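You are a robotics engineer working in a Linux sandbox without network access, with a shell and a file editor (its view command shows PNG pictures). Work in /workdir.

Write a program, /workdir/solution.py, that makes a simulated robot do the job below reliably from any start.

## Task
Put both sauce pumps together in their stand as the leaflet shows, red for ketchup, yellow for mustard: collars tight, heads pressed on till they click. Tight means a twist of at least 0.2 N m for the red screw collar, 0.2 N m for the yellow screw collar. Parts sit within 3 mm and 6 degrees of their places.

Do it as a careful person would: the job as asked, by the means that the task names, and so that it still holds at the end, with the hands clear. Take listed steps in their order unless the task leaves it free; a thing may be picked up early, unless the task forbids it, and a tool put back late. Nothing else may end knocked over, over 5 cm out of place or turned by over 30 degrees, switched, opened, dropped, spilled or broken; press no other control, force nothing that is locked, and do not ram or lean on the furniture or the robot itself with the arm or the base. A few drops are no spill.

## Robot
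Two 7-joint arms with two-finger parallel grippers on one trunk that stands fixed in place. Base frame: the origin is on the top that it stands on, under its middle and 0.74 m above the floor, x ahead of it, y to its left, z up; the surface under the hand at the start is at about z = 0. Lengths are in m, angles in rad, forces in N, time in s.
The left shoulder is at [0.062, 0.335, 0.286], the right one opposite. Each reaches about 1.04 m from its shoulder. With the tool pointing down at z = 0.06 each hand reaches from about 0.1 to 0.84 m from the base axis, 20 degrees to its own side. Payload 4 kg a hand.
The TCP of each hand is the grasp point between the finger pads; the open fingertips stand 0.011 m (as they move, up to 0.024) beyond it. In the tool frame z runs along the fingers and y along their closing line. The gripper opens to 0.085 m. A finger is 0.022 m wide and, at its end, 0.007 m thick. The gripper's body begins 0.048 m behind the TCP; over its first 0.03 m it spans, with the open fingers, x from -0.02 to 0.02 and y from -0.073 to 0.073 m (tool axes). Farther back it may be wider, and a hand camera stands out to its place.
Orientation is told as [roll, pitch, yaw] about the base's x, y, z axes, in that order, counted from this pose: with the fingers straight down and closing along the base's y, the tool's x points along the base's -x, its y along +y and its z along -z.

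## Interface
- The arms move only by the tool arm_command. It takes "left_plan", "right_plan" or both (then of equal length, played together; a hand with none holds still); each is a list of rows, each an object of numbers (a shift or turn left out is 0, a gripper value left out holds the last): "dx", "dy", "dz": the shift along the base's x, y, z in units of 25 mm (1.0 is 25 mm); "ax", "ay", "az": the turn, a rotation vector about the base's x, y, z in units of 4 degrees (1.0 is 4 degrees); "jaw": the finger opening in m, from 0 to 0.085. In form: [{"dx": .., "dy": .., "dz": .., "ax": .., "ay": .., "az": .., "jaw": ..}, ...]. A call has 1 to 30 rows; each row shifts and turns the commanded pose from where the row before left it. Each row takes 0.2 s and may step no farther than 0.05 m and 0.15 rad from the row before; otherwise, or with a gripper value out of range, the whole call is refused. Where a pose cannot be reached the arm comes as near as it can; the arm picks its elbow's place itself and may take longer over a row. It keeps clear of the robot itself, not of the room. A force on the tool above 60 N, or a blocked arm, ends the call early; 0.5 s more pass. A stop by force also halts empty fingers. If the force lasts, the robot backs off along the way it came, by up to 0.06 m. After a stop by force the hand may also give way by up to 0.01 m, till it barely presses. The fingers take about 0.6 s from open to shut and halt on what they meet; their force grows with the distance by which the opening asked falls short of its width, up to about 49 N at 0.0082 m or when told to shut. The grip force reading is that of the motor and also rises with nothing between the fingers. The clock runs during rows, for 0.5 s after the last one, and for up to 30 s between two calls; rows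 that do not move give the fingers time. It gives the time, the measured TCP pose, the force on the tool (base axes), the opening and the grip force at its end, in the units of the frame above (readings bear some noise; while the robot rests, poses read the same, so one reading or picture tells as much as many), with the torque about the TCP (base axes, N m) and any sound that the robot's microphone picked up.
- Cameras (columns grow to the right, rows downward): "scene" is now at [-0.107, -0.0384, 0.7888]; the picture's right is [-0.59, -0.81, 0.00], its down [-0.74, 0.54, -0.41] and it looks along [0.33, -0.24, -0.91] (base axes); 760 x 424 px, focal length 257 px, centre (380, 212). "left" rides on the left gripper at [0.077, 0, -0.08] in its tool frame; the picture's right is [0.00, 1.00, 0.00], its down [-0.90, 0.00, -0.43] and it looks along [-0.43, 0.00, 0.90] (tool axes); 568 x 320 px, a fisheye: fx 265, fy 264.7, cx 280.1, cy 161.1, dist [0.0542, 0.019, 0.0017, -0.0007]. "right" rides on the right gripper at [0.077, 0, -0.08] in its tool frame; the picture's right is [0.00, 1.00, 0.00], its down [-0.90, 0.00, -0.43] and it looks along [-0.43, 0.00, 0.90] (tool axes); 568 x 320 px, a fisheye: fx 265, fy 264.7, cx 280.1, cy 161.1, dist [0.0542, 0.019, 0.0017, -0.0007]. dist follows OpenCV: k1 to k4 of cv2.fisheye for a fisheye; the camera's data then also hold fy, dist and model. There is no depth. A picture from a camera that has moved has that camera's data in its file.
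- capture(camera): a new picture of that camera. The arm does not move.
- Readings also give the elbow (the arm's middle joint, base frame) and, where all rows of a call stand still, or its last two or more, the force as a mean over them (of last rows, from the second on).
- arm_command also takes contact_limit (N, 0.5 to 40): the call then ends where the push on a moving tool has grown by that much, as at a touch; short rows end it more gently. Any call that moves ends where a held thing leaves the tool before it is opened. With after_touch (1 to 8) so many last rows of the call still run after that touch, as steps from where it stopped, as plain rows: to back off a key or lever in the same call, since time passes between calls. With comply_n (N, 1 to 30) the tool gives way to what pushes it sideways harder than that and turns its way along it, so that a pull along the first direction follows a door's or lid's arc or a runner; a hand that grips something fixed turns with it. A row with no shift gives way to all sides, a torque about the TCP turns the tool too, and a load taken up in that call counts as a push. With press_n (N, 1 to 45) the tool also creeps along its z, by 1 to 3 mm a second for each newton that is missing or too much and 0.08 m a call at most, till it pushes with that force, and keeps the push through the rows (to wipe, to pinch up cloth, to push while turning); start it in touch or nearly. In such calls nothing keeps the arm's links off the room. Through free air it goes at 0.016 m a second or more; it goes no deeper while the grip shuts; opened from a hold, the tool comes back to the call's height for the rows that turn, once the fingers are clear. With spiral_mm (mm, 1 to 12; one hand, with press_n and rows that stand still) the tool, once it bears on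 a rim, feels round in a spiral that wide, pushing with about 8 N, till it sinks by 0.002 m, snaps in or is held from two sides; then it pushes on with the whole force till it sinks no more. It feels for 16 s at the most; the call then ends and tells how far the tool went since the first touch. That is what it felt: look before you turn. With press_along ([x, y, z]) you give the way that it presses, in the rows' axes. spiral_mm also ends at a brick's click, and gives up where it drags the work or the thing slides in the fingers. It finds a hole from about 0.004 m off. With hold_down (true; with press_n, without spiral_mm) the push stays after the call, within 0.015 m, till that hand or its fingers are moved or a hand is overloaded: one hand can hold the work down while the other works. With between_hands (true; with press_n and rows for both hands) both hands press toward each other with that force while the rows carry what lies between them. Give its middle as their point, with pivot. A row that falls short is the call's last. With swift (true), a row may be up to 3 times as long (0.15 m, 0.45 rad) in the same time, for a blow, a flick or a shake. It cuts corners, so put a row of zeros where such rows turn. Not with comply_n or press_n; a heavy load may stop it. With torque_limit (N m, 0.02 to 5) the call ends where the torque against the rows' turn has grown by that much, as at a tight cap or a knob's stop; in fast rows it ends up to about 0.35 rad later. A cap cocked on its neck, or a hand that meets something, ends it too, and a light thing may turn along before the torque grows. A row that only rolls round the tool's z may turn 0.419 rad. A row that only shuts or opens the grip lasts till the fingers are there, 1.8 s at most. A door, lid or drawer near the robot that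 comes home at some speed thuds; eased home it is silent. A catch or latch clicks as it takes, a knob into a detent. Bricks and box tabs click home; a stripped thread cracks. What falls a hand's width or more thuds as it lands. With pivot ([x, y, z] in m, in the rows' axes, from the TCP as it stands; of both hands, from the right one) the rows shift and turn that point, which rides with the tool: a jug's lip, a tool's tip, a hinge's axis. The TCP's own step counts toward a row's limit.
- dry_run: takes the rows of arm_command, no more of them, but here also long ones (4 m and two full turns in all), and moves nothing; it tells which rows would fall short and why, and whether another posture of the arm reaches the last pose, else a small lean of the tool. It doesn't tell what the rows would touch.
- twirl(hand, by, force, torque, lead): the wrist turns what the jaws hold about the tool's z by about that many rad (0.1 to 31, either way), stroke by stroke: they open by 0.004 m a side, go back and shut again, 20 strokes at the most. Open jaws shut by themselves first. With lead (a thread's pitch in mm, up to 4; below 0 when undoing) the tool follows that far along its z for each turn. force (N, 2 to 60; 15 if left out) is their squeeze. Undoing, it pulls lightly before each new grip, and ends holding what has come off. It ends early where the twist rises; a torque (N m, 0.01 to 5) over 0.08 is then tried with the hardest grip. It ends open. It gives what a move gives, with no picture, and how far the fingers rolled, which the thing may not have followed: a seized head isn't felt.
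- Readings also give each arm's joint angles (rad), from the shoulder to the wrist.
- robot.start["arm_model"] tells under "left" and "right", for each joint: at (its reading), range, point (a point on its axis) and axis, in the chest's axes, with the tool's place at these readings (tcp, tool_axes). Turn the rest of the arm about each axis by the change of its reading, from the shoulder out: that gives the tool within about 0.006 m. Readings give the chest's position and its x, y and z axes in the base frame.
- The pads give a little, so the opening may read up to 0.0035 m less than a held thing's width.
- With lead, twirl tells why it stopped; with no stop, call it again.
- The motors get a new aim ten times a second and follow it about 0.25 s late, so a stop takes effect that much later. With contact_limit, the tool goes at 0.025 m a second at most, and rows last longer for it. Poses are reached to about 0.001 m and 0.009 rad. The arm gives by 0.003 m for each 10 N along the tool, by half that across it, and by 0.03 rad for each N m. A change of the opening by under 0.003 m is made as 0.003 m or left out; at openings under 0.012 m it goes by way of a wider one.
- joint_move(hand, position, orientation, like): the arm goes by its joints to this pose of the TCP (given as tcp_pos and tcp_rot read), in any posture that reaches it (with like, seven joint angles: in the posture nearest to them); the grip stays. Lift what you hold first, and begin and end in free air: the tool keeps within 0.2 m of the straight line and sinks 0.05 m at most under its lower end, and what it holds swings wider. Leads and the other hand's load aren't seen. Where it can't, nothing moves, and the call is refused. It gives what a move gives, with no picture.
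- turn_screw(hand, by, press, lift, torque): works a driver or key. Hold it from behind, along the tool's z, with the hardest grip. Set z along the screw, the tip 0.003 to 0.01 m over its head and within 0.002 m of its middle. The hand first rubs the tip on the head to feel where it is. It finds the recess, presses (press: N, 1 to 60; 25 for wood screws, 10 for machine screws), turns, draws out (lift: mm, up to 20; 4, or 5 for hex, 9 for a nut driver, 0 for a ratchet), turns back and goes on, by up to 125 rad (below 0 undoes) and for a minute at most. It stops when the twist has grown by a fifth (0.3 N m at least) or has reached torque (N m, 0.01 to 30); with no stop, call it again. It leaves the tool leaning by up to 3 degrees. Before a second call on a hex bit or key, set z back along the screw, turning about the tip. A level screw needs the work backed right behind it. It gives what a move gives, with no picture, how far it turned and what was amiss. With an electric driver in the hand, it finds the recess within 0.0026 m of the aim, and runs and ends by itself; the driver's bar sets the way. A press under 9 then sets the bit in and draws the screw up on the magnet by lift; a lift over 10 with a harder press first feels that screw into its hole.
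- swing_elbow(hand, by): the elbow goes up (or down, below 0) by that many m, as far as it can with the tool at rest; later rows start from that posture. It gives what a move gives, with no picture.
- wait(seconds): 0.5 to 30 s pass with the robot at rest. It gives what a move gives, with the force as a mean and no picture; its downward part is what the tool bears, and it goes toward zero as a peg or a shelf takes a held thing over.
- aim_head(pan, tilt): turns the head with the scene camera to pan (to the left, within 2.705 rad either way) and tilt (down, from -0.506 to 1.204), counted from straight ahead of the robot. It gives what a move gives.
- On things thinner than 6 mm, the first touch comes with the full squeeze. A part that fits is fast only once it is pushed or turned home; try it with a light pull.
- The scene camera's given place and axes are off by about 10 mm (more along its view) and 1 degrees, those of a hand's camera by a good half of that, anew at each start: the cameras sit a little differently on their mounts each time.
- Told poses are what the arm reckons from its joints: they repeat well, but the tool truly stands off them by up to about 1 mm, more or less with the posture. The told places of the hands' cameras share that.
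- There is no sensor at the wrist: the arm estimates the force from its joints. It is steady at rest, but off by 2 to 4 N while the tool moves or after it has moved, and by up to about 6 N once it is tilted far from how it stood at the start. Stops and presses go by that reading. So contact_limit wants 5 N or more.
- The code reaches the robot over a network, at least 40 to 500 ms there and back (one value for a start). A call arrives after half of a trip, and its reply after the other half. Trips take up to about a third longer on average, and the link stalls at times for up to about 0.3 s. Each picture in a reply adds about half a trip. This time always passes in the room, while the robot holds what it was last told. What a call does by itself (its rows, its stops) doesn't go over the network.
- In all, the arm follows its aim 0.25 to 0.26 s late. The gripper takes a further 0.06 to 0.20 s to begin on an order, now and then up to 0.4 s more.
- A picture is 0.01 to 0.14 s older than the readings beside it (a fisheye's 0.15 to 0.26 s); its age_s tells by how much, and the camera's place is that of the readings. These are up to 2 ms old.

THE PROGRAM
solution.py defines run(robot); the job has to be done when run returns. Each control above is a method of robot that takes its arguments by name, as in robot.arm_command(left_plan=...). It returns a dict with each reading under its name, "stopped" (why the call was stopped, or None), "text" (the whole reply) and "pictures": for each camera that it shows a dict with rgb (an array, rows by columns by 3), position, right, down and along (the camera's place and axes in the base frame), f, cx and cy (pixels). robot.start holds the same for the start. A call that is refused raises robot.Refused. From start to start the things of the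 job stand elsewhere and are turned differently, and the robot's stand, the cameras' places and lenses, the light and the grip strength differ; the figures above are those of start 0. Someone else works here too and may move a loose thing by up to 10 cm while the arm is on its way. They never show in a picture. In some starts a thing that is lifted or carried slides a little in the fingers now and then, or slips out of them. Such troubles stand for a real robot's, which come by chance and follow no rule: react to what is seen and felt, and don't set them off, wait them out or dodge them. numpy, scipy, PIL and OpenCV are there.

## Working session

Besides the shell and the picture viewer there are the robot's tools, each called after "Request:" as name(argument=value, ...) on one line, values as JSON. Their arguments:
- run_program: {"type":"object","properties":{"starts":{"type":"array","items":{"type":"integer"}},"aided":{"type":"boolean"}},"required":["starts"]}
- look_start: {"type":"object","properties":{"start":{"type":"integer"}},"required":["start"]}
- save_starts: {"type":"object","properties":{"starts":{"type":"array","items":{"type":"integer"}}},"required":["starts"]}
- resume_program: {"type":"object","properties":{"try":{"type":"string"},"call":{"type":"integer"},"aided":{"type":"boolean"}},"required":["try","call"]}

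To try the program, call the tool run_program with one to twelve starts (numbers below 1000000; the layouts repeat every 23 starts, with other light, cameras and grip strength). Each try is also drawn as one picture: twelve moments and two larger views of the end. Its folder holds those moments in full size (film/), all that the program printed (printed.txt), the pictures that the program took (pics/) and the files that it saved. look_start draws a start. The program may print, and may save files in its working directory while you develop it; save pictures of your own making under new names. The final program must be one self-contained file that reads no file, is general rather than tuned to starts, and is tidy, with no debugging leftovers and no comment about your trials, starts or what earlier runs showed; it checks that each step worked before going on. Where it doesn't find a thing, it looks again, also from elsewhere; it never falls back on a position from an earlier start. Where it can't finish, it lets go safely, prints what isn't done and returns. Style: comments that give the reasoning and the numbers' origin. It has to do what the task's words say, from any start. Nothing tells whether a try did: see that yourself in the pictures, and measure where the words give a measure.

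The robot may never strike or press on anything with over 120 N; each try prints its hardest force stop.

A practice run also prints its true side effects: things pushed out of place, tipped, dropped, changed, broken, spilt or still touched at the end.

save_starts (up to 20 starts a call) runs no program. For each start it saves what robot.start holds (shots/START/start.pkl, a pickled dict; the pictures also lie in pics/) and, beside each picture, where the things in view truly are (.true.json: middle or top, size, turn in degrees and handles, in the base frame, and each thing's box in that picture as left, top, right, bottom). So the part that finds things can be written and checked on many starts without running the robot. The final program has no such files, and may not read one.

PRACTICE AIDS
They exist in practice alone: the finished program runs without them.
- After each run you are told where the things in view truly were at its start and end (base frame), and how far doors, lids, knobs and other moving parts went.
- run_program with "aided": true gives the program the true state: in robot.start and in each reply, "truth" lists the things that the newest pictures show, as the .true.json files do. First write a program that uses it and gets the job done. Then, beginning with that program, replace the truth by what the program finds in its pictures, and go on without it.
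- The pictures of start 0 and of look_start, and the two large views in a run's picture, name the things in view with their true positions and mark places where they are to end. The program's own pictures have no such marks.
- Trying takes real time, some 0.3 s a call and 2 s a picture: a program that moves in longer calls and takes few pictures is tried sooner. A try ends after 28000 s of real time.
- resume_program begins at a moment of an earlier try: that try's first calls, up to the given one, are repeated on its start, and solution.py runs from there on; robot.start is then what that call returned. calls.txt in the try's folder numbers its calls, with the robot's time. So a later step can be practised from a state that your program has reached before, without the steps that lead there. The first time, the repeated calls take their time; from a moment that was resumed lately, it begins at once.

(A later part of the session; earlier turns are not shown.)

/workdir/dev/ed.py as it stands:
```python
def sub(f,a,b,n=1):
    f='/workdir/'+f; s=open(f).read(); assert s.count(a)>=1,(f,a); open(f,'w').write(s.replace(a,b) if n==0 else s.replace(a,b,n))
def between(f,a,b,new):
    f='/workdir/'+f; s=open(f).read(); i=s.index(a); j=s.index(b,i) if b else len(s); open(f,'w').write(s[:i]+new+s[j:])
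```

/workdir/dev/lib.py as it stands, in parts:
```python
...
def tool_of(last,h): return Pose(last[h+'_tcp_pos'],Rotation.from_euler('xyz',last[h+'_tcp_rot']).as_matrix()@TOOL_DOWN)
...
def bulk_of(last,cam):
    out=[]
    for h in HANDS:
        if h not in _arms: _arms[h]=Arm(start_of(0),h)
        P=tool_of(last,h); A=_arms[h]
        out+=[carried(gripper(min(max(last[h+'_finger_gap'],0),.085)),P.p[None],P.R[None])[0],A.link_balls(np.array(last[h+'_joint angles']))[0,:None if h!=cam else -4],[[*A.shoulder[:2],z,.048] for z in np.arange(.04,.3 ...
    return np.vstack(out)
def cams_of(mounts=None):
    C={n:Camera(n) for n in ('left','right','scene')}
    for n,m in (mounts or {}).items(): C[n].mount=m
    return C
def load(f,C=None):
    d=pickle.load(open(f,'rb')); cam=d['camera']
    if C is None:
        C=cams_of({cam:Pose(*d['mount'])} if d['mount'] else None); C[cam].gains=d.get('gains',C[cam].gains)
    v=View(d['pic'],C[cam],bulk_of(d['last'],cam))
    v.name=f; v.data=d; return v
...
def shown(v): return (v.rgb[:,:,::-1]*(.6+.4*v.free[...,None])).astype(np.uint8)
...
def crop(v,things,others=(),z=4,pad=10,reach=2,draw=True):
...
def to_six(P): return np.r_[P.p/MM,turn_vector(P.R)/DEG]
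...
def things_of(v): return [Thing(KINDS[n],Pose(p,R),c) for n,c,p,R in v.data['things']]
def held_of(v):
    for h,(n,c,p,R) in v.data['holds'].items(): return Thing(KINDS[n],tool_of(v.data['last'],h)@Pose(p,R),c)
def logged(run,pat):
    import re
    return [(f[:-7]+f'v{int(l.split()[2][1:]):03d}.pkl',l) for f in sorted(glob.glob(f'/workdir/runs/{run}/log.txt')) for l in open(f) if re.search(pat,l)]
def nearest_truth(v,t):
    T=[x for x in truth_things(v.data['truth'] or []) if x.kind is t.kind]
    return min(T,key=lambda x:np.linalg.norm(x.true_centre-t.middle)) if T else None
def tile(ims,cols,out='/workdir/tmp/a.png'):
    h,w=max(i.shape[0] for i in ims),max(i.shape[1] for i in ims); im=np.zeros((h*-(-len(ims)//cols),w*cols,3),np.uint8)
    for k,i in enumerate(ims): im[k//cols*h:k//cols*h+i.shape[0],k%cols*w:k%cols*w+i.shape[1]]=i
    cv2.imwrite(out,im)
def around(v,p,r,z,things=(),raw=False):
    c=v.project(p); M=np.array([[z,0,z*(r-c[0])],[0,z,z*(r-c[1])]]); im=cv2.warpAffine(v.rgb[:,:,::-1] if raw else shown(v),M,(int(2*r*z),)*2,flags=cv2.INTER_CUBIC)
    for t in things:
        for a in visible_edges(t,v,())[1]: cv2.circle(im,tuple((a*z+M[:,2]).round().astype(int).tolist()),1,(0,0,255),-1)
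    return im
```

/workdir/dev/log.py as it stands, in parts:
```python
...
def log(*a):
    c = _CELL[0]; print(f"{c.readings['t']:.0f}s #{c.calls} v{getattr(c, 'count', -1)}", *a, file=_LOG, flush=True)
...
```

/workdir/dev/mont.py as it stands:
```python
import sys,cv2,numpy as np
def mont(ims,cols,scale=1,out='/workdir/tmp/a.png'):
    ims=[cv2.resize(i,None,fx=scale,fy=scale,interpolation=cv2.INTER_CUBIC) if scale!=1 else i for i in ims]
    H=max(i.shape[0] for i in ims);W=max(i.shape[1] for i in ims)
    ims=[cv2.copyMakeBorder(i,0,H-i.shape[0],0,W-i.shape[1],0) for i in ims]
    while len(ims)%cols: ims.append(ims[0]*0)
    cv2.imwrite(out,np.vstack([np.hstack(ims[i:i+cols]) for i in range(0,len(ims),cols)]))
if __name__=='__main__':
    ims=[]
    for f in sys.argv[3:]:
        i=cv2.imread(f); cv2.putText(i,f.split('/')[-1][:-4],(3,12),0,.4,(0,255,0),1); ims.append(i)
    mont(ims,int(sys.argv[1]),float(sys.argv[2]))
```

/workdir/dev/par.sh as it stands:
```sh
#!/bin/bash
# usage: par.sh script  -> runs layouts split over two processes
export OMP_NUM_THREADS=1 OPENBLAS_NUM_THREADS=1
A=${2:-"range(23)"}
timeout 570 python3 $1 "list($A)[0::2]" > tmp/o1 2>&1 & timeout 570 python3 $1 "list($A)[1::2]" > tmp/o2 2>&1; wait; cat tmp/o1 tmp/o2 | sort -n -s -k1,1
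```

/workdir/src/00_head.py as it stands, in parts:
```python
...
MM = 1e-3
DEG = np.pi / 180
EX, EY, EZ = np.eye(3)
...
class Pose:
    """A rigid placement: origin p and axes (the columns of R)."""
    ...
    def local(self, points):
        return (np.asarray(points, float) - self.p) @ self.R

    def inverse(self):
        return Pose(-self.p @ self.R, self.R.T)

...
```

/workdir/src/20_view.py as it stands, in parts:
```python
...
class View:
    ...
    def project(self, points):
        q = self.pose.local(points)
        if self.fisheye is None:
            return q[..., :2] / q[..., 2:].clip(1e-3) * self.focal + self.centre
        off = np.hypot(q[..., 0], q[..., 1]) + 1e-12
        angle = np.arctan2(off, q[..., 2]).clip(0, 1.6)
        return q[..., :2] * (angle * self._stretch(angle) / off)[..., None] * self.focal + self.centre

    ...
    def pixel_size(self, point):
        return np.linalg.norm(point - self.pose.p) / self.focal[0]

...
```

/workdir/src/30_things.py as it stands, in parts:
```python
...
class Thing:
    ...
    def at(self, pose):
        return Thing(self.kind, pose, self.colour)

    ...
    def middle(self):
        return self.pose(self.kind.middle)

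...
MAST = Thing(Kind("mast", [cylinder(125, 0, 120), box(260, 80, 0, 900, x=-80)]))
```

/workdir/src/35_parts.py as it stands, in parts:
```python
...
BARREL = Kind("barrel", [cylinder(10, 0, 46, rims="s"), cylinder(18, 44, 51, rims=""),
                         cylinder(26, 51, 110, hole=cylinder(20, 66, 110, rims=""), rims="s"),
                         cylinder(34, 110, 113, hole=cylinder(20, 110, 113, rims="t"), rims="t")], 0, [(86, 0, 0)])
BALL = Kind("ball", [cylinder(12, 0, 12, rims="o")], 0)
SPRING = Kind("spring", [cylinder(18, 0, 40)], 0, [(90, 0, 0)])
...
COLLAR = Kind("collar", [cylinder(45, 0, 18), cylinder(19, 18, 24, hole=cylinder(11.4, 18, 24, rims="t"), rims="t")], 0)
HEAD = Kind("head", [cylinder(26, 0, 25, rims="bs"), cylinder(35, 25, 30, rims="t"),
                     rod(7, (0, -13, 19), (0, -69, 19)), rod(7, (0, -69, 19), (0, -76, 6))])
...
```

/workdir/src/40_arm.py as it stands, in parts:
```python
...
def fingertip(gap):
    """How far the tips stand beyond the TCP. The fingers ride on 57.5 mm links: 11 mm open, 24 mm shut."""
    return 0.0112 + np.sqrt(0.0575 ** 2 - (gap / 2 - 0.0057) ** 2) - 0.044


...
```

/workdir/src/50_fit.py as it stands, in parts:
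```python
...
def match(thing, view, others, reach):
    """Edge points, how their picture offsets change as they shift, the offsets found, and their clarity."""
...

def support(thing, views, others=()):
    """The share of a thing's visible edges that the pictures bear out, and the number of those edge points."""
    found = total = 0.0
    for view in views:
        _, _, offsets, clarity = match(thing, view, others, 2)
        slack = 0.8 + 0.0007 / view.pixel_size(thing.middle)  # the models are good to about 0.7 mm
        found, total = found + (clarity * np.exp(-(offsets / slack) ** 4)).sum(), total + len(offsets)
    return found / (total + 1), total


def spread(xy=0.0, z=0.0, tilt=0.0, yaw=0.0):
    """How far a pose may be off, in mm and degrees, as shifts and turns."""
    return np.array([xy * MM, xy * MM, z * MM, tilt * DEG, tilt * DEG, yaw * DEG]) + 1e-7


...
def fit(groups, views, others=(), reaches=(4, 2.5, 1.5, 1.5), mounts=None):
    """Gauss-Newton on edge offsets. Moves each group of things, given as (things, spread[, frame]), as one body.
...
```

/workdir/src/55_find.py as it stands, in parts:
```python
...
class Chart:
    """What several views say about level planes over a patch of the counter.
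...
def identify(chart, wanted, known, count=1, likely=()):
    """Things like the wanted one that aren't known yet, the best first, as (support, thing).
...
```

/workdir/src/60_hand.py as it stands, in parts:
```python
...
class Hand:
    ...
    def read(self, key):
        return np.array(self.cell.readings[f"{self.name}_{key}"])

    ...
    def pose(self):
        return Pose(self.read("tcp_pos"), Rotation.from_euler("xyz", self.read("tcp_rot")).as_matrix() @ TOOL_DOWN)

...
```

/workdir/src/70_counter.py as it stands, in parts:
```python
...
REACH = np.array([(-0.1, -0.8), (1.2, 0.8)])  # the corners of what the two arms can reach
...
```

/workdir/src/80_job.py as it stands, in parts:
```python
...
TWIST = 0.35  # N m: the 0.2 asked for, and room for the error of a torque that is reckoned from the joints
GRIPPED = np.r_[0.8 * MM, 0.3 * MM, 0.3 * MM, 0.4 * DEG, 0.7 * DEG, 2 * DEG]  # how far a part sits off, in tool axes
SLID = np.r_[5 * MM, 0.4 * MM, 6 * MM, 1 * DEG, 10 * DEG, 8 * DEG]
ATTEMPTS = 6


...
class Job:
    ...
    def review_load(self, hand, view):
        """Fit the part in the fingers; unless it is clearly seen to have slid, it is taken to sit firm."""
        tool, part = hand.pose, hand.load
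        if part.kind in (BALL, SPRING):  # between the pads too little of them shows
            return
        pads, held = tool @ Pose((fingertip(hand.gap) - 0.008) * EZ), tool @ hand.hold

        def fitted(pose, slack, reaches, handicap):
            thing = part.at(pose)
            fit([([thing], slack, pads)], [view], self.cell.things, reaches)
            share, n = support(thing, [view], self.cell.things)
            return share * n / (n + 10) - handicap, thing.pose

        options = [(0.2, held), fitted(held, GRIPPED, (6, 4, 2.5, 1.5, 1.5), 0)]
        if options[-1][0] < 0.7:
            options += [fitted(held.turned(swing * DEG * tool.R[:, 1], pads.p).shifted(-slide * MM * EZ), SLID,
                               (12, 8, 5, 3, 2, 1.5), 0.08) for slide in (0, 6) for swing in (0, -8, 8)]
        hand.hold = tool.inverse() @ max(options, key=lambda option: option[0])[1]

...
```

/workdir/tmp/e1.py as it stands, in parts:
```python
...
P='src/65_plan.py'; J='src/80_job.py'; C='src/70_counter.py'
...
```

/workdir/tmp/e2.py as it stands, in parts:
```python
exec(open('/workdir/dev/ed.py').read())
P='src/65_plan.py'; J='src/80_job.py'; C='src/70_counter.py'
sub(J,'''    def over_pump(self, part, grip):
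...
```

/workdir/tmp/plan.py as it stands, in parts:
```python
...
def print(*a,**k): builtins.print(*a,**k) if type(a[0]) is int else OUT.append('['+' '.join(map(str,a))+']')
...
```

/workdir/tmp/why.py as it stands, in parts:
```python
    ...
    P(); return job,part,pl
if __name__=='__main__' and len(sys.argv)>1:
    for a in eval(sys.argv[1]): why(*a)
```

```bash
cd /workdir && cat > tmp/slides.py <<'EOF'
exec(open('dev/lib.py').read())
import re
tot=0
for f in sorted(glob.glob('runs/01[78]_*/log.txt')):
    lines=open(f).read().split('\n'); d=f[:-7]; cur=None; rows=[]
    def flush():
        global tot
        if len(rows)>1 and cur not in('ball','spring'):
            tot+=1
            tr=np.array([r[1] for r in rows]); es=np.array([r[2] for r in rows])
            if np.abs(tr-tr[0]).max()>1.9 or np.abs(es-tr).max()>2.4:
                print(d[5:8],d[14:-1],cur,rows[0][0],' | '.join(f'{" ".join(f"{x:.0f}" for x in r[1]-tr[0])} t{r[3]} e{np.linalg.norm(r[2]-r[1]):.0f}' for r in rows[1:5]))
    for i,l in enumerate(lines):
        if ' take ' in l: flush(); rows=[]; cur=l.split(' take ')[1].split(' [')[0].split()[-2]
        m=re.search(r' v(\d+)   (review|load) ',l)
        if not m or cur is None or m[2]=='review' and (cur not in l or rows and rows[-1][4]): continue
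        D=pickle.load(open(d+f'v{int(m[1]):03d}.pkl','rb')); T=tool_of(D['last'],D['camera'])
        e=re.search(r'err\[(.*?)\] tilt (\S+)',l)
        if not e: continue
        err=np.array(e[1].split(),float)
        c=[t for t in D['truth'] if t['name'].endswith(cur)]
        if not c: continue
        c=min(c,key=lambda t:np.linalg.norm(t['centre']-T.p)); tc=T.local(c['centre'])*1000
        row=(m[1],tc,tc+err@T.R,e[2],m[2]=='load')
        rows=[row] if m[2]=='review' else rows+[row]
    flush()
print(tot,'carries')
EOF
python3 tmp/slides.py
```

```text
017 72 jar 32 1 0 -0 t0.3/0 e1 | 2 1 -0 t0.2/1 e2 | 2 0 0 t0.3/1 e2
017 72 plunger 121 -1 0 2 t14.5/6 e6 | -4 0 2 t0.7/8 e5 | -4 0 2 t4.1/7 e3
017 72 plunger 132 -1 0 1 t14.2/7 e3 | -2 -1 0 t3.3/8 e13 | -2 0 1 t0.0/11 e13 | -3 -0 1 t3.8/8 e16
017 72 collar 188 -0 2 -0 t0.3/0 e1 | -0 3 -1 t0.1/0 e1 | -0 2 -1 t0.1/0 e1
017 73 jar 34 1 2 0 t0.5/0 e3 | 1 2 -1 t0.1/1 e3 | -0 1 0 t0.1/1 e2
017 73 barrel 58 1 -0 0 t4.6/0 e4 | 0 0 1 t0.2/4 e4 | 1 0 1 t0.2/4 e5
017 76 jar 40 1 1 0 t0.4/0 e1 | 2 2 -0 t0.3/0 e2 | 2 1 0 t0.1/1 e1
017 76 lid 54 0 2 -0 t0.6/0 e2 | -7 -0 -1 t7.2/7 e2 | -7 -0 -0 t0.2/0 e2
017 76 lid 68 -0 1 5 t3.9/0 e2 | 0 2 6 t0.5/4 e1 | -0 3 5 t0.3/4 e2
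017 76 barrel 76 1 -0 0 t1.6/1 e3 | 1 0 0 t0.2/1 e3 | 1 -0 1 t0.2/1 e2
017 76 plunger 120 0 1 -1 t0.2/1 e1 | -0 2 -0 t0.4/1 e1 | -0 2 0 t0.4/1 e1
017 76 head 162 -0 1 -0 t0.3/0 e2 | -1 -0 -0 t0.4/0 e3 | -1 -0 -1 t0.2/1 e3
017 80 jar 26 1 1 0 t3.8/0 e5 | 1 1 0 t4.4/4 e1 | 1 1 0 t0.3/1 e2
017 80 lid 42 1 1 -0 t0.3/0 e1 | 3 1 -0 t0.8/0 e2 | 2 1 -0 t0.4/1 e1
017 80 plunger 108 1 0 -1 t0.2/1 e1 | 0 1 2 t0.3/0 e3 | -0 1 2 t0.2/0 e3
018 101 jar 56 0 1 5 t0.2/0 e1 | 1 0 4 t0.2/0 e2 | 0 0 5 t0.2/0 e1
018 101 head 184 -1 1 -0 t2.3/0 e2 | -2 1 -1 t0.5/2 e2 | -2 0 -1 t0.3/3 e2
018 102 plunger 32 -0 1 0 t9.2/0 e6 | -1 1 -0 t0.1/9 e6 | -0 1 -0 t0.1/9 e6
018 102 jar 38 -0 0 0 t0.6/0 e0 | 0 -0 1 t0.2/0 e1 | 1 1 -0 t0.2/0 e2 | 5 1 0 t10.7/11 e1
018 104 jar 34 0 -1 1 t0.2/0 e1 | 0 -0 0 t0.1/0 e1 | 1 -1 1 t0.9/0 e0 | -1 -1 -4 t8.1/8 e1
018 107 jar 40 -0 -0 0 t0.1/0 e1 | -1 -1 3 t0.4/1 e1 | -1 -1 3 t0.0/0 e1
018 107 head 183 -1 1 0 t4.0/0 e7 | -1 0 0 t0.5/4 e8 | -1 -0 0 t0.1/5 e8
018 108 jar 34 -0 -0 -0 t0.5/0 e1 | -0 -0 -1 t0.5/0 e1 | -0 -1 0 t0.2/1 e1 | 3 -1 -2 t5.1/6 e1
018 108 lid 43 0 1 0 t0.2/0 e0 | -4 1 1 t2.5/3 e2 | -4 0 1 t0.3/1 e1
018 108 head 156 0 -0 -0 t3.2/0 e6 | -0 0 0 t0.3/3 e5 | 1 1 0 t0.4/3 e6
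018 110 jar 32 0 1 0 t0.2/0 e1 | 2 1 1 t0.4/0 e3 | 2 1 -0 t0.3/0 e3
018 110 lid 48 0 1 1 t0.4/0 e2 | 4 1 3 t2.6/2 e2 | 4 0 2 t0.4/1 e1
018 110 lid 56 1 0 0 t0.3/0 e2 | -1 -2 0 t0.2/1 e3 | -0 -2 0 t0.2/1 e3
018 110 collar 148 -1 1 0 t0.1/0 e2 | -0 1 -0 t0.2/0 e1 | 1 1 -1 t0.2/0 e2
018 110 head 161 0 0 -0 t0.2/0 e1 | 0 2 0 t2.0/0 e2 | -0 2 -1 t0.2/2 e2
018 114 jar 32 1 1 0 t0.5/0 e1 | 1 1 1 t0.5/0 e1 | 1 2 1 t4.0/1 e3 | -2 2 -1 t6.8/10 e4
018 114 jar 44 -0 1 -0 t2.7/0 e3 | 0 1 0 t0.1/2 e3 | 1 0 0 t0.1/2 e3 | -3 1 -2 t9.1/9 e1
018 114 jar 53 5 1 17 t6.2/1 e4 | 5 0 17 t5.7/5 e2 | 6 1 17 t0.1/0 e2
018 114 plunger 150 -2 0 -0 t0.4/0 e1 | -2 -0 -1 t0.2/0 e1 | -2 0 -1 t0.3/1 e1
018 92 jar 34 0 -0 1 t5.0/0 e4 | -1 -1 1 t0.3/5 e4 | -0 -0 1 t0.8/5 e4 | 2 -1 2 t1.3/9 e9
018 92 lid 71 -2 1 0 t0.7/0 e2 | -0 2 -0 t0.2/1 e0 | -1 3 -0 t0.3/1 e1
018 93 barrel 26 0 0 0 t0.6/0 e1 | 0 1 1 t0.7/0 e1 | 1 1 0 t0.4/1 e1 | -1 3 -4 t2.4/2 e3
018 93 jar 33 -1 -1 1 t0.3/0 e2 | -1 -1 1 t0.3/0 e2 | -2 -0 1 t0.1/0 e2 | 3 -1 -2 t6.7/10 e7
018 93 jar 44 1 -0 -0 t0.3/0 e1 | -0 -1 0 t0.4/0 e0 | 0 -1 -0 t0.2/1 e1 | 4 0 -2 t9.6/9 e2
018 93 barrel 91 2 -1 1 t87.9/85 e1 | 2 -1 1 t4.0/3 e4 | 1 -1 1 t0.3/1 e4
018 93 plunger 133 -1 0 0 t94.3/94 e2 | -2 -1 -1 t0.7/0 e2 | -2 -0 0 t3.2/0 e5
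018 97 jar 34 0 0 0 t0.4/0 e1 | -0 0 0 t0.5/0 e1 | 1 1 1 t0.9/0 e1 | -3 1 -7 t11.1/11 e3
018 97 plunger 122 1 0 0 t0.2/0 e1 | 1 0 -0 t0.1/1 e1 | 0 -0 -0 t0.2/0 e1 | 1 0 -1 t1.3/2 e9
203 carries
```

```bash
cd /workdir && cat > tmp/v1.py <<'EOF'
exec(open('dev/lib.py').read())
ims=[]
for r,k in (('018_start92',35),('018_start112',67),('018_start102',33),('018_start107',184)):
    v=load(f'runs/{r}/v{k:03d}.pkl'); t=held_of(v); o=things_of(v)
    print(r,t,support(t,[v],o),to_six(v.camera.mount))
    ims.append(crop(v,[t],o,z=560,pad=14,reach=4))
tile(ims,2)
EOF
python3 tmp/v1.py
```

```text
018_start92 jar (np.float64(0.6278334093819227), 72.0) [-1.067  1.022 -5.064 -0.129  0.419 -0.151]
018_start112 yellow lid (np.float64(0.5662830946985741), 98.0) [-1.149  6.721  1.818 -0.209  0.523 -0.19 ]
018_start102 red plunger (np.float64(0.6181906899692088), 45.0) [ 3.972  2.224 -6.055  0.3   -0.06  -0.327]
018_start107 yellow head (np.float64(0.5689886763073536), 92.0) [ 0.958  1.152  4.849  0.551  0.312 -0.451]
```

View /workdir/tmp/a.png

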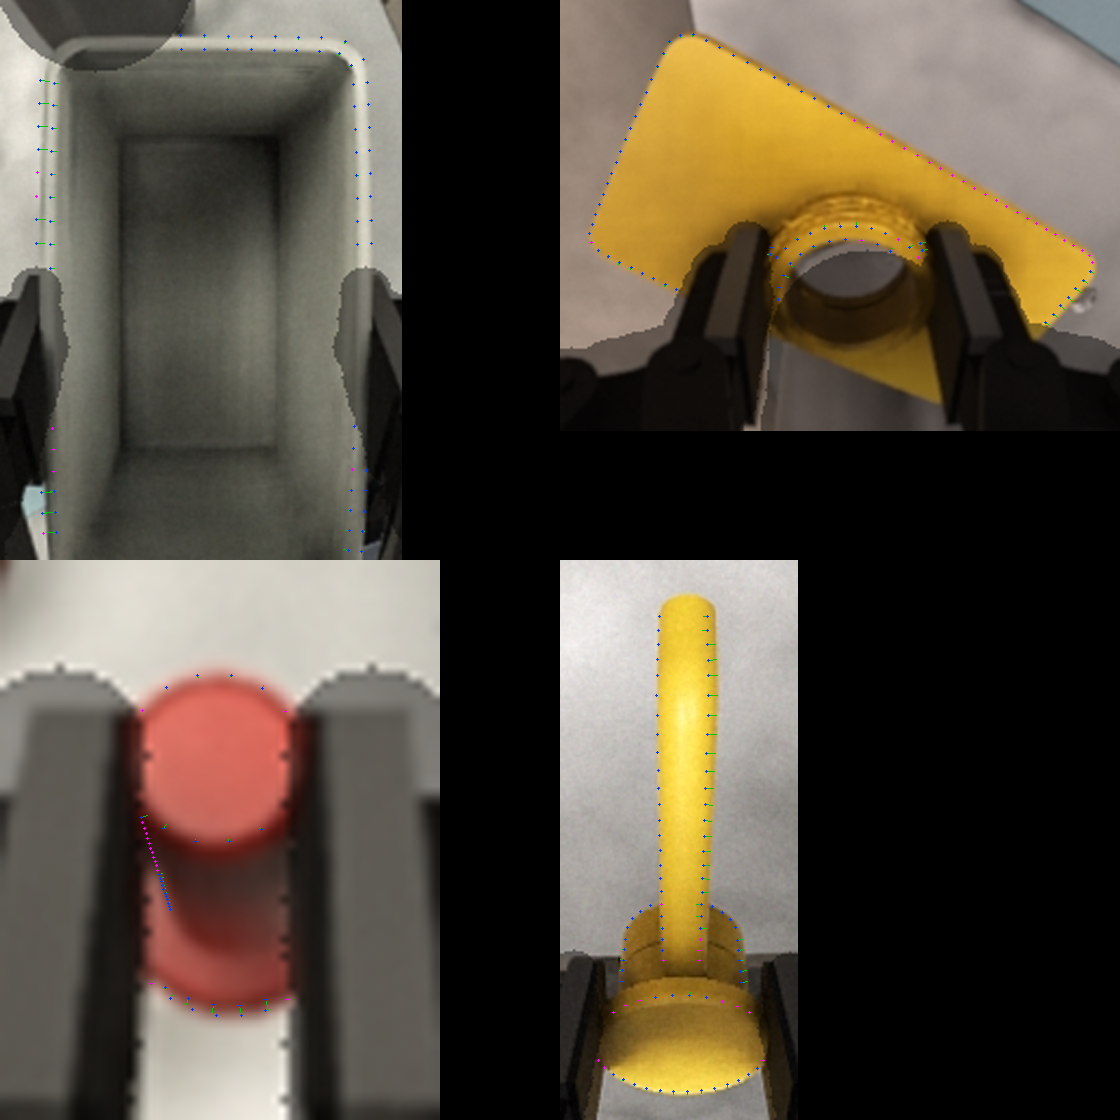

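```bash
cd /workdir && cat > tmp/v1.py <<'EOF'
exec(open('dev/lib.py').read())
ims=[]
for k in (82,84,86):
    v=load(f'runs/018_start102/v{k:03d}.pkl'); im=shown(v).copy()
    for p,c in (((.973,-.506,.013),(0,0,255)),((.833,-.534,.013),(0,200,0))): cv2.circle(im,tuple(v.project(np.array(p)).astype(int).tolist()),45,c,1)
    ims.append(im); print([ (t['centre'],t['tilt']) for t in v.data['truth'] if 'barrel' in t['name']])
v=load('runs/018_start105/v071.pkl'); o=things_of(v); ims.append(cv2.resize(around(v,np.array([.27,-.11,.02]),80,4,[t for t in o if t.kind in (BARREL,BALL,COLLAR)])[140:500],(568,320)))
print([(t['name'],t['centre'],t['tilt'],t['yaw']) for t in v.data['truth'] if 'board' in t['name'] or 'barrel' in t['name']])
tile(ims,2)
EOF
python3 tmp/v1.py; grep -c "lower False" runs/018_*/log.txt | tr '\n' ' ' | sed 's/runs.018_start//g; s/.log.txt//g'; for f in runs/018_*/log.txt; do awk '/ leave /{k=$5" "$6} /lower False/{print k}' $f; done | sort | uniq -c
```

```text
[([0.833, -0.534, 0.013], 86), ([0.532, -0.107, 0.071], 0)]
[([0.833, -0.534, 0.013], 86), ([0.532, -0.107, 0.071], 0)]
[([0.833, -0.534, 0.013], 86), ([0.532, -0.107, 0.071], 0)]
[('pump barrel', [0.287, -0.085, 0.023], 86, 121.0), ('pump barrel', [0.398, -0.149, 0.071], 0, -106.0)]
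101:0 102:1 104:1 105:0 107:0 108:1 110:0 112:0 114:5 92:8 93:8 97:5       1 barrel at
     22 jar at
      2 red collar
      3 yellow collar
      1 yellow plunger
```

View /workdir/tmp/a.png

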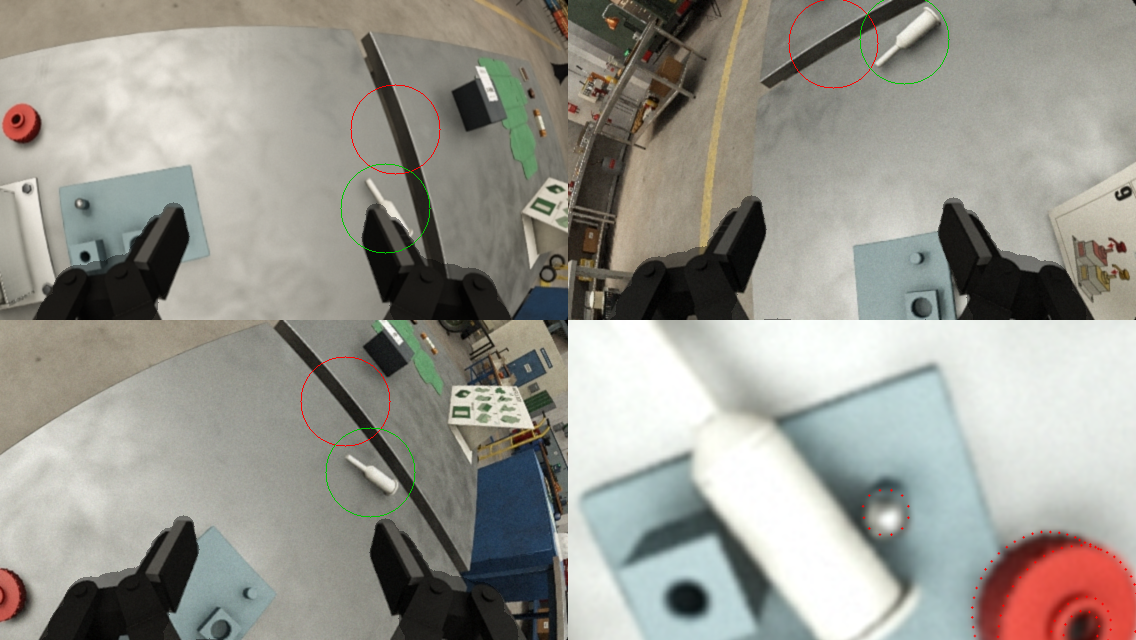

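```bash
cd /workdir && cat > tmp/v1.py <<'EOF'
exec(open('dev/lib.py').read())
def replay(run,ks,last,low,high,kind=BARREL,col=None):
    d=pickle.load(open(f'runs/{run}/v{last:03d}.pkl','rb'))
    C=cams_of(); 
    for k in range(last+40):
        if not os.path.exists(f'runs/{run}/v{k:03d}.pkl'): break
        e=pickle.load(open(f'runs/{run}/v{k:03d}.pkl','rb')); C[e['camera']].mount=Pose(*e['mount']); C[e['camera']].gains=e['gains']
    vs=[load(f'runs/{run}/v{k:03d}.pkl',C) for k in ks]
    T=things_of(load(f'runs/{run}/v{last:03d}.pkl'))
    print('  believed',[(t.middle.round(3),round(t.pose.tilt/DEG)) for t in T if t.kind is kind])
    known=[MAST]+[t for t in T if t.kind is not kind and t.kind.radius>.03]
    for s,t in identify(Chart(vs,low,high,known),Thing(kind,None,col),known,4): print(f'  {s:.2f}',t.middle.round(3),round(t.pose.tilt/DEG),[f'{support(t,[v],known)[0]:.1f}' for v in vs if support(t,[v],known)[1]>15])
    return vs,T
if __name__=='__main__':
    p=np.array([.8,-.344,.02]); replay('018_start102',range(79,87),86,p-.21,p+.21)
    vs,T=replay('018_start105',range(16),30,*REACH)
EOF
python3 tmp/v1.py; head -4 runs/018_start105/log.txt | cut -c1-250
```

```text
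  believed [(array([ 0.531, -0.107,  0.07 ]), 0)]
  0.30 [ 0.974 -0.506  0.013] 86 ['0.2', '0.3', '0.3', '0.3', '0.4', '0.4', '0.4']
  0.23 [ 0.812 -0.534  0.013] 86 ['0.4', '0.1', '0.2', '0.2', '0.3', '0.3', '0.2']
  0.20 [ 0.955 -0.179  0.013] 86 ['0.2', '0.2', '0.2', '0.2', '0.1', '0.1', '0.3']
  0.13 [ 0.681 -0.193  0.023] 86 ['0.2', '0.2', '0.1', '0.1', '0.2']
  0.09 [ 0.646 -0.213  0.067] 0 ['0.1', '0.1', '0.0', '0.1', '0.1', '0.1']
  0.08 [ 0.649 -0.307  0.023] 86 ['0.0', '0.1', '0.2', '0.0', '0.0', '0.2', '0.1', '0.0']
  0.07 [ 0.587 -0.186  0.067] 0 ['0.0']
  0.07 [ 0.624 -0.237  0.067] 0 ['0.1', '0.1', '0.0']
  0.05 [ 0.665 -0.135  0.057] 0 ['0.1', '0.0', '0.1', '0.1']
  0.05 [ 0.795 -0.463  0.057] 0 ['0.0', '0.0', '0.1', '0.0', '0.1', '0.0', '0.1', '0.1']
  0.04 [ 0.616 -0.294  0.056] 0 ['0.1', '0.1', '0.1', '0.0', '0.0', '0.1', '0.0', '0.0']
  0.04 [ 0.593 -0.253  0.066] 0 ['0.1', '0.0']
  0.02 [ 1.006 -0.34   0.057] 0 ['0.1', '0.0', '0.0', '0.1', '0.0', '0.0', '0.0', '0.0']
  0.02 [ 0.828 -0.554  0.057] 0 ['0.0', '0.0', '0.1', '0.0', '0.0', '0.0', '0.0', '0.0']
  believed [(array([ 0.538, -0.019,  0.056]), 0), (array([ 1.1  , -0.191,  0.013]), 86)]
  0.58 [ 0.539 -0.019  0.056] 0 ['0.8', '0.3', '0.8', '0.4', '0.7', '0.6', '0.5', '0.5', '0.4']
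  0.34 [ 1.1   -0.185  0.013] 86 ['0.3', '0.3', '0.5', '0.4', '0.3', '0.2', '0.5', '0.4']
  0.31 [1.099 0.045 0.013] 86 ['0.6', '0.4', '0.3', '0.3', '0.2', '0.3', '0.4']
  0.30 [ 1.099 -0.11   0.013] 86 ['0.3', '0.4', '0.4', '0.3', '0.3', '0.4', '0.3', '0.0']
  0.28 [1.099 0.12  0.013] 86 ['0.4', '0.3', '0.2', '0.3', '0.2', '0.3', '0.3', '0.4']
  0.17 [ 0.068 -0.081  0.056] 0 ['0.2', '0.1', '0.2']
  0.16 [ 0.034 -0.094  0.057] 0 ['0.2', '0.2', '0.2']
  0.06 [0.341 0.788 0.056] 0 ['0.0', '0.0', '0.2']
  0.02 [ 1.004 -0.332  0.056] 0 ['0.0', '0.0', '0.0', '0.1', '0.0']
88s #54 v15 gather 20 wanted; lost
165s #80 v23 survey stand [449.8 -149.5 -0.0][0.0 -0.0 0.1] mounts [3.4 0.1 -5.3][-0.4 -0.1 0.1] [3.3 1.2 -3.5][0.7 0.2 0.1] lost
172s #82 v23 ===== red jar cpu 41
172s #82 v23  take jar right [27 -110 50] lean 30 cost 12 grip 11 open 78
```

```bash
cd /workdir && for s in 101 114; do echo "-- $s"; grep -B3 -A7 "slipped out" runs/018_start$s/log.txt | grep -vE "review|=====|^--" | cut -d' ' -f1- | sed -E "s/ M\[[^]]*\]//" | cut -c1-175; done; grep -hE "TROUBLE" runs/018_*/log.txt | cut -d' ' -f5- | sed -E 's/(red|yellow|left|right) //' | sort | uniq -c | sort -rn | cut -c1-120
```

```text
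-- 101
431s #218 v49   load 0.85/97 moved [0.1 0.0 0.1] [-0.0 0.0 -0.0] err[-0.2 0.1 -0.4] tilt 0.1/0 yaw -45.1/135.0
431s #218 v49   host stand 0.91/211 moved [-0.7 0.2 -0.1] 0.1 
433s #219 v49     arm_command {} STOP d): the held thing left the tool HEARD None [-0.1 0.8 0.7]
433s #219 v49 TROUBLE the jar slipped out of the fingers
434s #220 v49     arm_command {} STOP d): the held thing left the tool HEARD None [0.2 -1.6 1.2]
434s #220 v49 TROUBLE the left arm was stopped: stopped in row 1 (right hand): the held thing left the tool; the commanded pose is now the measured one
458s #234 v53 gather 1 wanted; lost | jar [458 -35 56] 0
458s #234 v53  take jar right [458 -35 56] lean 0 cost 2 grip 0 open 78
549s #287 v64     arm_command {} STOP d): the held thing left the tool HEARD None [0.8 1.6 -2.3]
549s #287 v64 TROUBLE the red lid slipped out of the fingers
573s #301 v68 gather 1 wanted; lost | red lid [856 -317 13] 0
573s #301 v68  take red lid right [856 -317 13] lean 30 cost 3 grip 7 open 56
602s #318 v72   load 0.87/124 moved [0.3 0.3 -0.2] [-0.3 -0.3 0.0] err[-0.9 -0.9 0.1] tilt 0.4/0 yaw 66.9/67.0
-- 114
839s #387 v73     arm_command {} STOP d): the held thing left the tool HEARD None [-0.5 0.2 -1.0]
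839s #387 v73 TROUBLE the red lid slipped out of the fingers
865s #401 v77 gather 1 wanted; lost | red lid [647 93 12] 0
865s #401 v77  take red lid left [647 93 12] lean 0 cost 1 grip 1 open 56
892s #420 v81   load 0.67/142 moved [0.4 0.2 -0.1] [-0.1 -0.3 0.1] err[-0.2 0.2 0.3] tilt 0.4/0 yaw -139.6/40.0
     13 the lid can't be put there as it is held
     13 joint_move was refused: it found no way there; nothing moved
     11 no hand can move the barrel
      6 the fingers met something on their way to the ball
      4 the jar does not go into its place
      2 the lid slipped out of the fingers
      2 the barrel is not where it was
      1 the plunger is not where it was
      1 the lid is not where it was
      1 the jar slipped out of the fingers
      1 the jar lies otherwise than it seemed from afar
      1 the jar is not where it was
      1 the head is not where it was
      1 the fingers met something on their way to the collar
      1 the ball is not where it was
      1 the arm was stopped: stopped in row 1 (right hand): the held thing left the tool; the commanded pose is now the 
      1 no clear way for the arm
```

```bash
cd /workdir && cat > tmp/inhand.py <<'EOF'
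exec(open('dev/lib.py').read())
import re,types
if len(sys.argv)>2: exec(sys.argv[2])
if os.environ.get('X'): exec(os.environ['X'])
carries=[]
for f in sorted(glob.glob('runs/01[789]_*/log.txt')):
    for l in open(f):
        if ' take ' in l: carries.append([])
        m=re.search(r' v(\d+)   load ',l)
        if m and len(carries[-1])<4: carries[-1].append(f[:-7]+f'v{int(m[1]):03d}.pkl')
carries=[c for c in carries if c and not ('017_start72' in c[0] and int(c[0][-7:-4])>111)]
part=eval(sys.argv[1])[0]
for c in carries[part::2]:
    hold=None; out=[]
    for f in c:
        v=load(f); t=held_of(v); h=v.camera.name
        if t.kind in (BALL,SPRING): break
        T=tool_of(v.data['last'],h)
        hand=types.SimpleNamespace(pose=T,load=t,hold=hold or T.inverse()@t.pose,gap=v.data['last'][h+'_finger_gap'])
        job=types.SimpleNamespace(cell=types.SimpleNamespace(things=things_of(v)))
        Job.review_load(job,hand,v); hold=hand.hold; P=T@hold
        tr=nearest_truth(v,t)
        if tr is None: continue
        mid=P([0,-.0305 if t.kind is HEAD else 0,t.kind.height/2])
        print('R',t.kind.name,f[5:-4].replace('_start','/'),*((mid-tr.true_centre)@T.R*1000).round(1),round(P.tilt/DEG-tr.true_tilt,1),round(support(t.at(P),[v],job.cell.things)[0],2))
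EOF
cat > tmp/ih.sh <<'EOF'
#!/bin/bash
X="$1" dev/par.sh tmp/inhand.py "range(2)" > tmp/ih.txt; python3 - <<'E'
import numpy as np
R=[l.split() for l in open('/workdir/tmp/ih.txt')]
bad=[r for r in R if r[0]!='R']
if bad: print(bad[:12])
R=[r for r in R if r[0]=='R']
for k in ('jar','lid','barrel','plunger','collar','head'):
    A=np.array([r[3:] for r in R if r[1]==k],float); n=[r[2] for r in R if r[1]==k]
    b=(np.abs(A[:,3])>2.2)|(np.linalg.norm(A[:,:3],axis=1)>3.5)
    print(k,len(A),'rms',np.sqrt((A[:,:4]**2).mean(0)).round(1),'sup',A[:,4].mean().round(2),'bad',b.sum(),' '.join(sorted({n[i][2:-1] for i in np.flatnonzero(b)}))[:90])
E
EOF
chmod +x tmp/ih.sh; time tmp/ih.sh "pass"; tmp/ih.sh "GRIPPED[1]=SLID[1]=.0009; GRIPPED[3]=.7*DEG"
```

```text
jar 132 rms [1.4 0.7 1.2 1.3] sup 0.81 bad 10 7/80/v02 8/114/v03 8/114/v04 8/114/v05 8/92/v03 8/93/v03
lid 115 rms [0.6 0.6 0.9 1.5] sup 0.79 bad 11 7/73/v04 7/76/v06 7/76/v07 7/80/v04 7/80/v05 8/107/v05 8/112/v06
barrel 106 rms [1.3 0.7 0.7 0.9] sup 0.74 bad 6 7/73/v05 7/73/v06 8/93/v09
plunger 93 rms [0.9 0.6 1.4 1.7] sup 0.74 bad 5 8/102/v03 8/93/v13 8/97/v12
collar 83 rms [0.8 0.5 0.4 0.4] sup 0.73 bad 0 
head 78 rms [1.1 0.8 1.8 1.3] sup 0.77 bad 9 8/101/v18 8/102/v14 8/107/v18 8/108/v15
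jar 132 rms [1.4 0.8 1.  1. ] sup 0.82 bad 4 8/114/v04 8/114/v05 8/92/v03 8/93/v03
lid 115 rms [0.6 0.8 0.7 1.3] sup 0.8 bad 7 7/80/v04 7/80/v05 8/107/v05 8/112/v06
barrel 106 rms [1.  0.7 0.6 0.7] sup 0.75 bad 3 8/93/v09
plunger 93 rms [0.9 0.7 1.3 1.6] sup 0.74 bad 6 8/102/v03 8/108/v10 8/93/v13
collar 83 rms [0.8 0.7 0.4 0.4] sup 0.75 bad 0 
head 78 rms [0.9 0.9 1.5 1.1] sup 0.78 bad 6 8/101/v18 8/102/v14 8/107/v18
real	0m46.203s
user	1m27.681s
sys	0m0.828s
```

```bash
cd /workdir && cat > tmp/e3.py <<'EOF'
exec(open('/workdir/dev/ed.py').read())
J='src/80_job.py'
between('src/50_fit.py','def support(','def spread','''def support(thing, views, others=(), leeway=0.0007):
    """The share of a thing's visible edges that the pictures bear out, and the number of those edge points.

    An edge may lie off by a pixel or so and the `leeway`; the shapes are good to about 0.7 mm.
    """
    found = total = 0.0
    for view in views:
        slack = 0.8 + leeway / view.pixel_size(thing.middle)
        _, _, offsets, clarity = match(thing, view, others, max(2, round(slack)))
        found, total = found + (clarity * np.exp(-(offsets / slack) ** 4)).sum(), total + len(offsets)
    return found / (total + 1), total


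''')
sub(J,'share, n = support(thing, [view], self.cell.things)\n            return share * n','share, n = support(thing, [view], self.cell.things, LW)\n            return share * n')
sub(J,'(12, 8, 5, 3, 2, 1.5), 0.08)','(12, 8, 5, 3, 2, 1.5), HC)')
sub(J,'if options[-1][0] < 0.7:','if options[-1][0] < TH:')
sub(J,'ATTEMPTS = 6','ATTEMPTS = 6\nLW, HC, TH = 0.0007, 0.08, 0.7')
sub(J,'GRIPPED = np.r_[0.8 * MM, 0.3 * MM, 0.3 * MM, 0.4 * DEG,','GRIPPED = np.r_[0.8 * MM, 0.8 * MM, 0.3 * MM, 0.6 * DEG,')
sub(J,'SLID = np.r_[5 * MM, 0.4 * MM,','SLID = np.r_[5 * MM, 0.8 * MM,')
EOF
python3 tmp/e3.py; for x in "LW=.0013;TH=.8" "LW=.0013;TH=.8;SLID[4]=4*DEG;JAR.solids[0].hole.rims='tb'" "LW=.002;TH=.8;SLID[4]=4*DEG;JAR.solids[0].hole.rims='tb'"; do echo $x; tmp/ih.sh "$x"; done
```

```text
LW=.0013;TH=.8
jar 132 rms [1.5 0.8 1.4 0.9] sup 0.82 bad 5 8/114/v05 8/92/v03 8/93/v03
lid 115 rms [0.6 0.8 0.9 1.6] sup 0.8 bad 13 7/73/v05 7/76/v06 7/76/v07 7/80/v04 7/80/v05 8/107/v05 8/112/v06
barrel 106 rms [1.  0.7 0.5 0.6] sup 0.75 bad 0 
plunger 93 rms [0.9 0.7 1.2 1.5] sup 0.74 bad 5 8/102/v03 8/108/v10
collar 83 rms [0.8 0.7 0.4 0.4] sup 0.75 bad 0 
head 78 rms [1.  0.9 1.4 0.9] sup 0.77 bad 3 8/107/v18
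LW=.0013;TH=.8;SLID[4]=4*DEG;JAR.solids[0].hole.rims='tb'
jar 132 rms [1.2 0.7 0.6 0.7] sup 0.76 bad 1 8/114/v05
lid 115 rms [0.6 0.8 0.9 1.5] sup 0.79 bad 11 7/73/v05 7/76/v06 7/76/v07 7/80/v04 7/80/v05 8/107/v05 8/112/v06
barrel 106 rms [1.  0.7 0.5 0.6] sup 0.75 bad 0 
plunger 93 rms [0.8 0.7 1.2 1.5] sup 0.74 bad 3 8/102/v03
collar 83 rms [0.8 0.7 0.4 0.4] sup 0.75 bad 0 
head 78 rms [1.  0.9 1.5 1. ] sup 0.77 bad 3 8/107/v18
LW=.002;TH=.8;SLID[4]=4*DEG;JAR.solids[0].hole.rims='tb'
jar 132 rms [1.2 0.7 0.6 0.7] sup 0.76 bad 2 8/114/v05 8/92/v03
lid 115 rms [0.7 0.8 0.8 1.5] sup 0.79 bad 12 7/73/v05 7/76/v06 7/76/v07 7/80/v04 7/80/v05 8/107/v05 8/108/v04 8/112/v06
barrel 106 rms [0.9 0.7 0.6 0.6] sup 0.75 bad 1 8/93/v03
plunger 93 rms [0.8 0.7 1.2 1.9] sup 0.74 bad 4 7/86/v10 8/102/v03
collar 83 rms [0.8 0.7 0.4 0.4] sup 0.75 bad 0 
head 78 rms [0.7 0.9 0.4 0.5] sup 0.77 bad 0 
```

```bash
cd /workdir && cat > tmp/v1.py <<'EOF'
exec(open('dev/lib.py').read())
ims=[]
for r,k in (('018_start112',67),('017_start80',48),('018_start107',57),('018_start102',32)):
    f=[x for x,l in logged(r,' load ') if abs(int(x[-7:-4])-k)<6][0]
    v=load(f); t=held_of(v); o=things_of(v); T=tool_of(v.data['last'],v.camera.name)
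    pads=T@Pose((fingertip(v.data['last'][v.camera.name+'_finger_gap'])-.008)*EZ)
    fit([([t],GRIPPED,pads)],[v],o,(6,4,2.5,1.5,1.5))
    print(f,t,np.round(support(t,[v],o),2),np.round(support(t,[v],o,.0013),2))
    ims.append(crop(v,[t],o,z=560,pad=14,reach=4))
tile(ims,2)
EOF
python3 tmp/v1.py
```

```text
/workdir/runs/018_start112/v067.pkl yellow lid [ 0.58 98.  ] [ 0.64 98.  ]
/workdir/runs/017_start80/v043.pkl red lid [  0.8 148. ] [  0.84 148.  ]
/workdir/runs/018_start107/v055.pkl red lid [  0.66 146.  ] [  0.7 146. ]
/workdir/runs/018_start102/v027.pkl barrel [ 0.72 88.  ] [ 0.78 88.  ]
```

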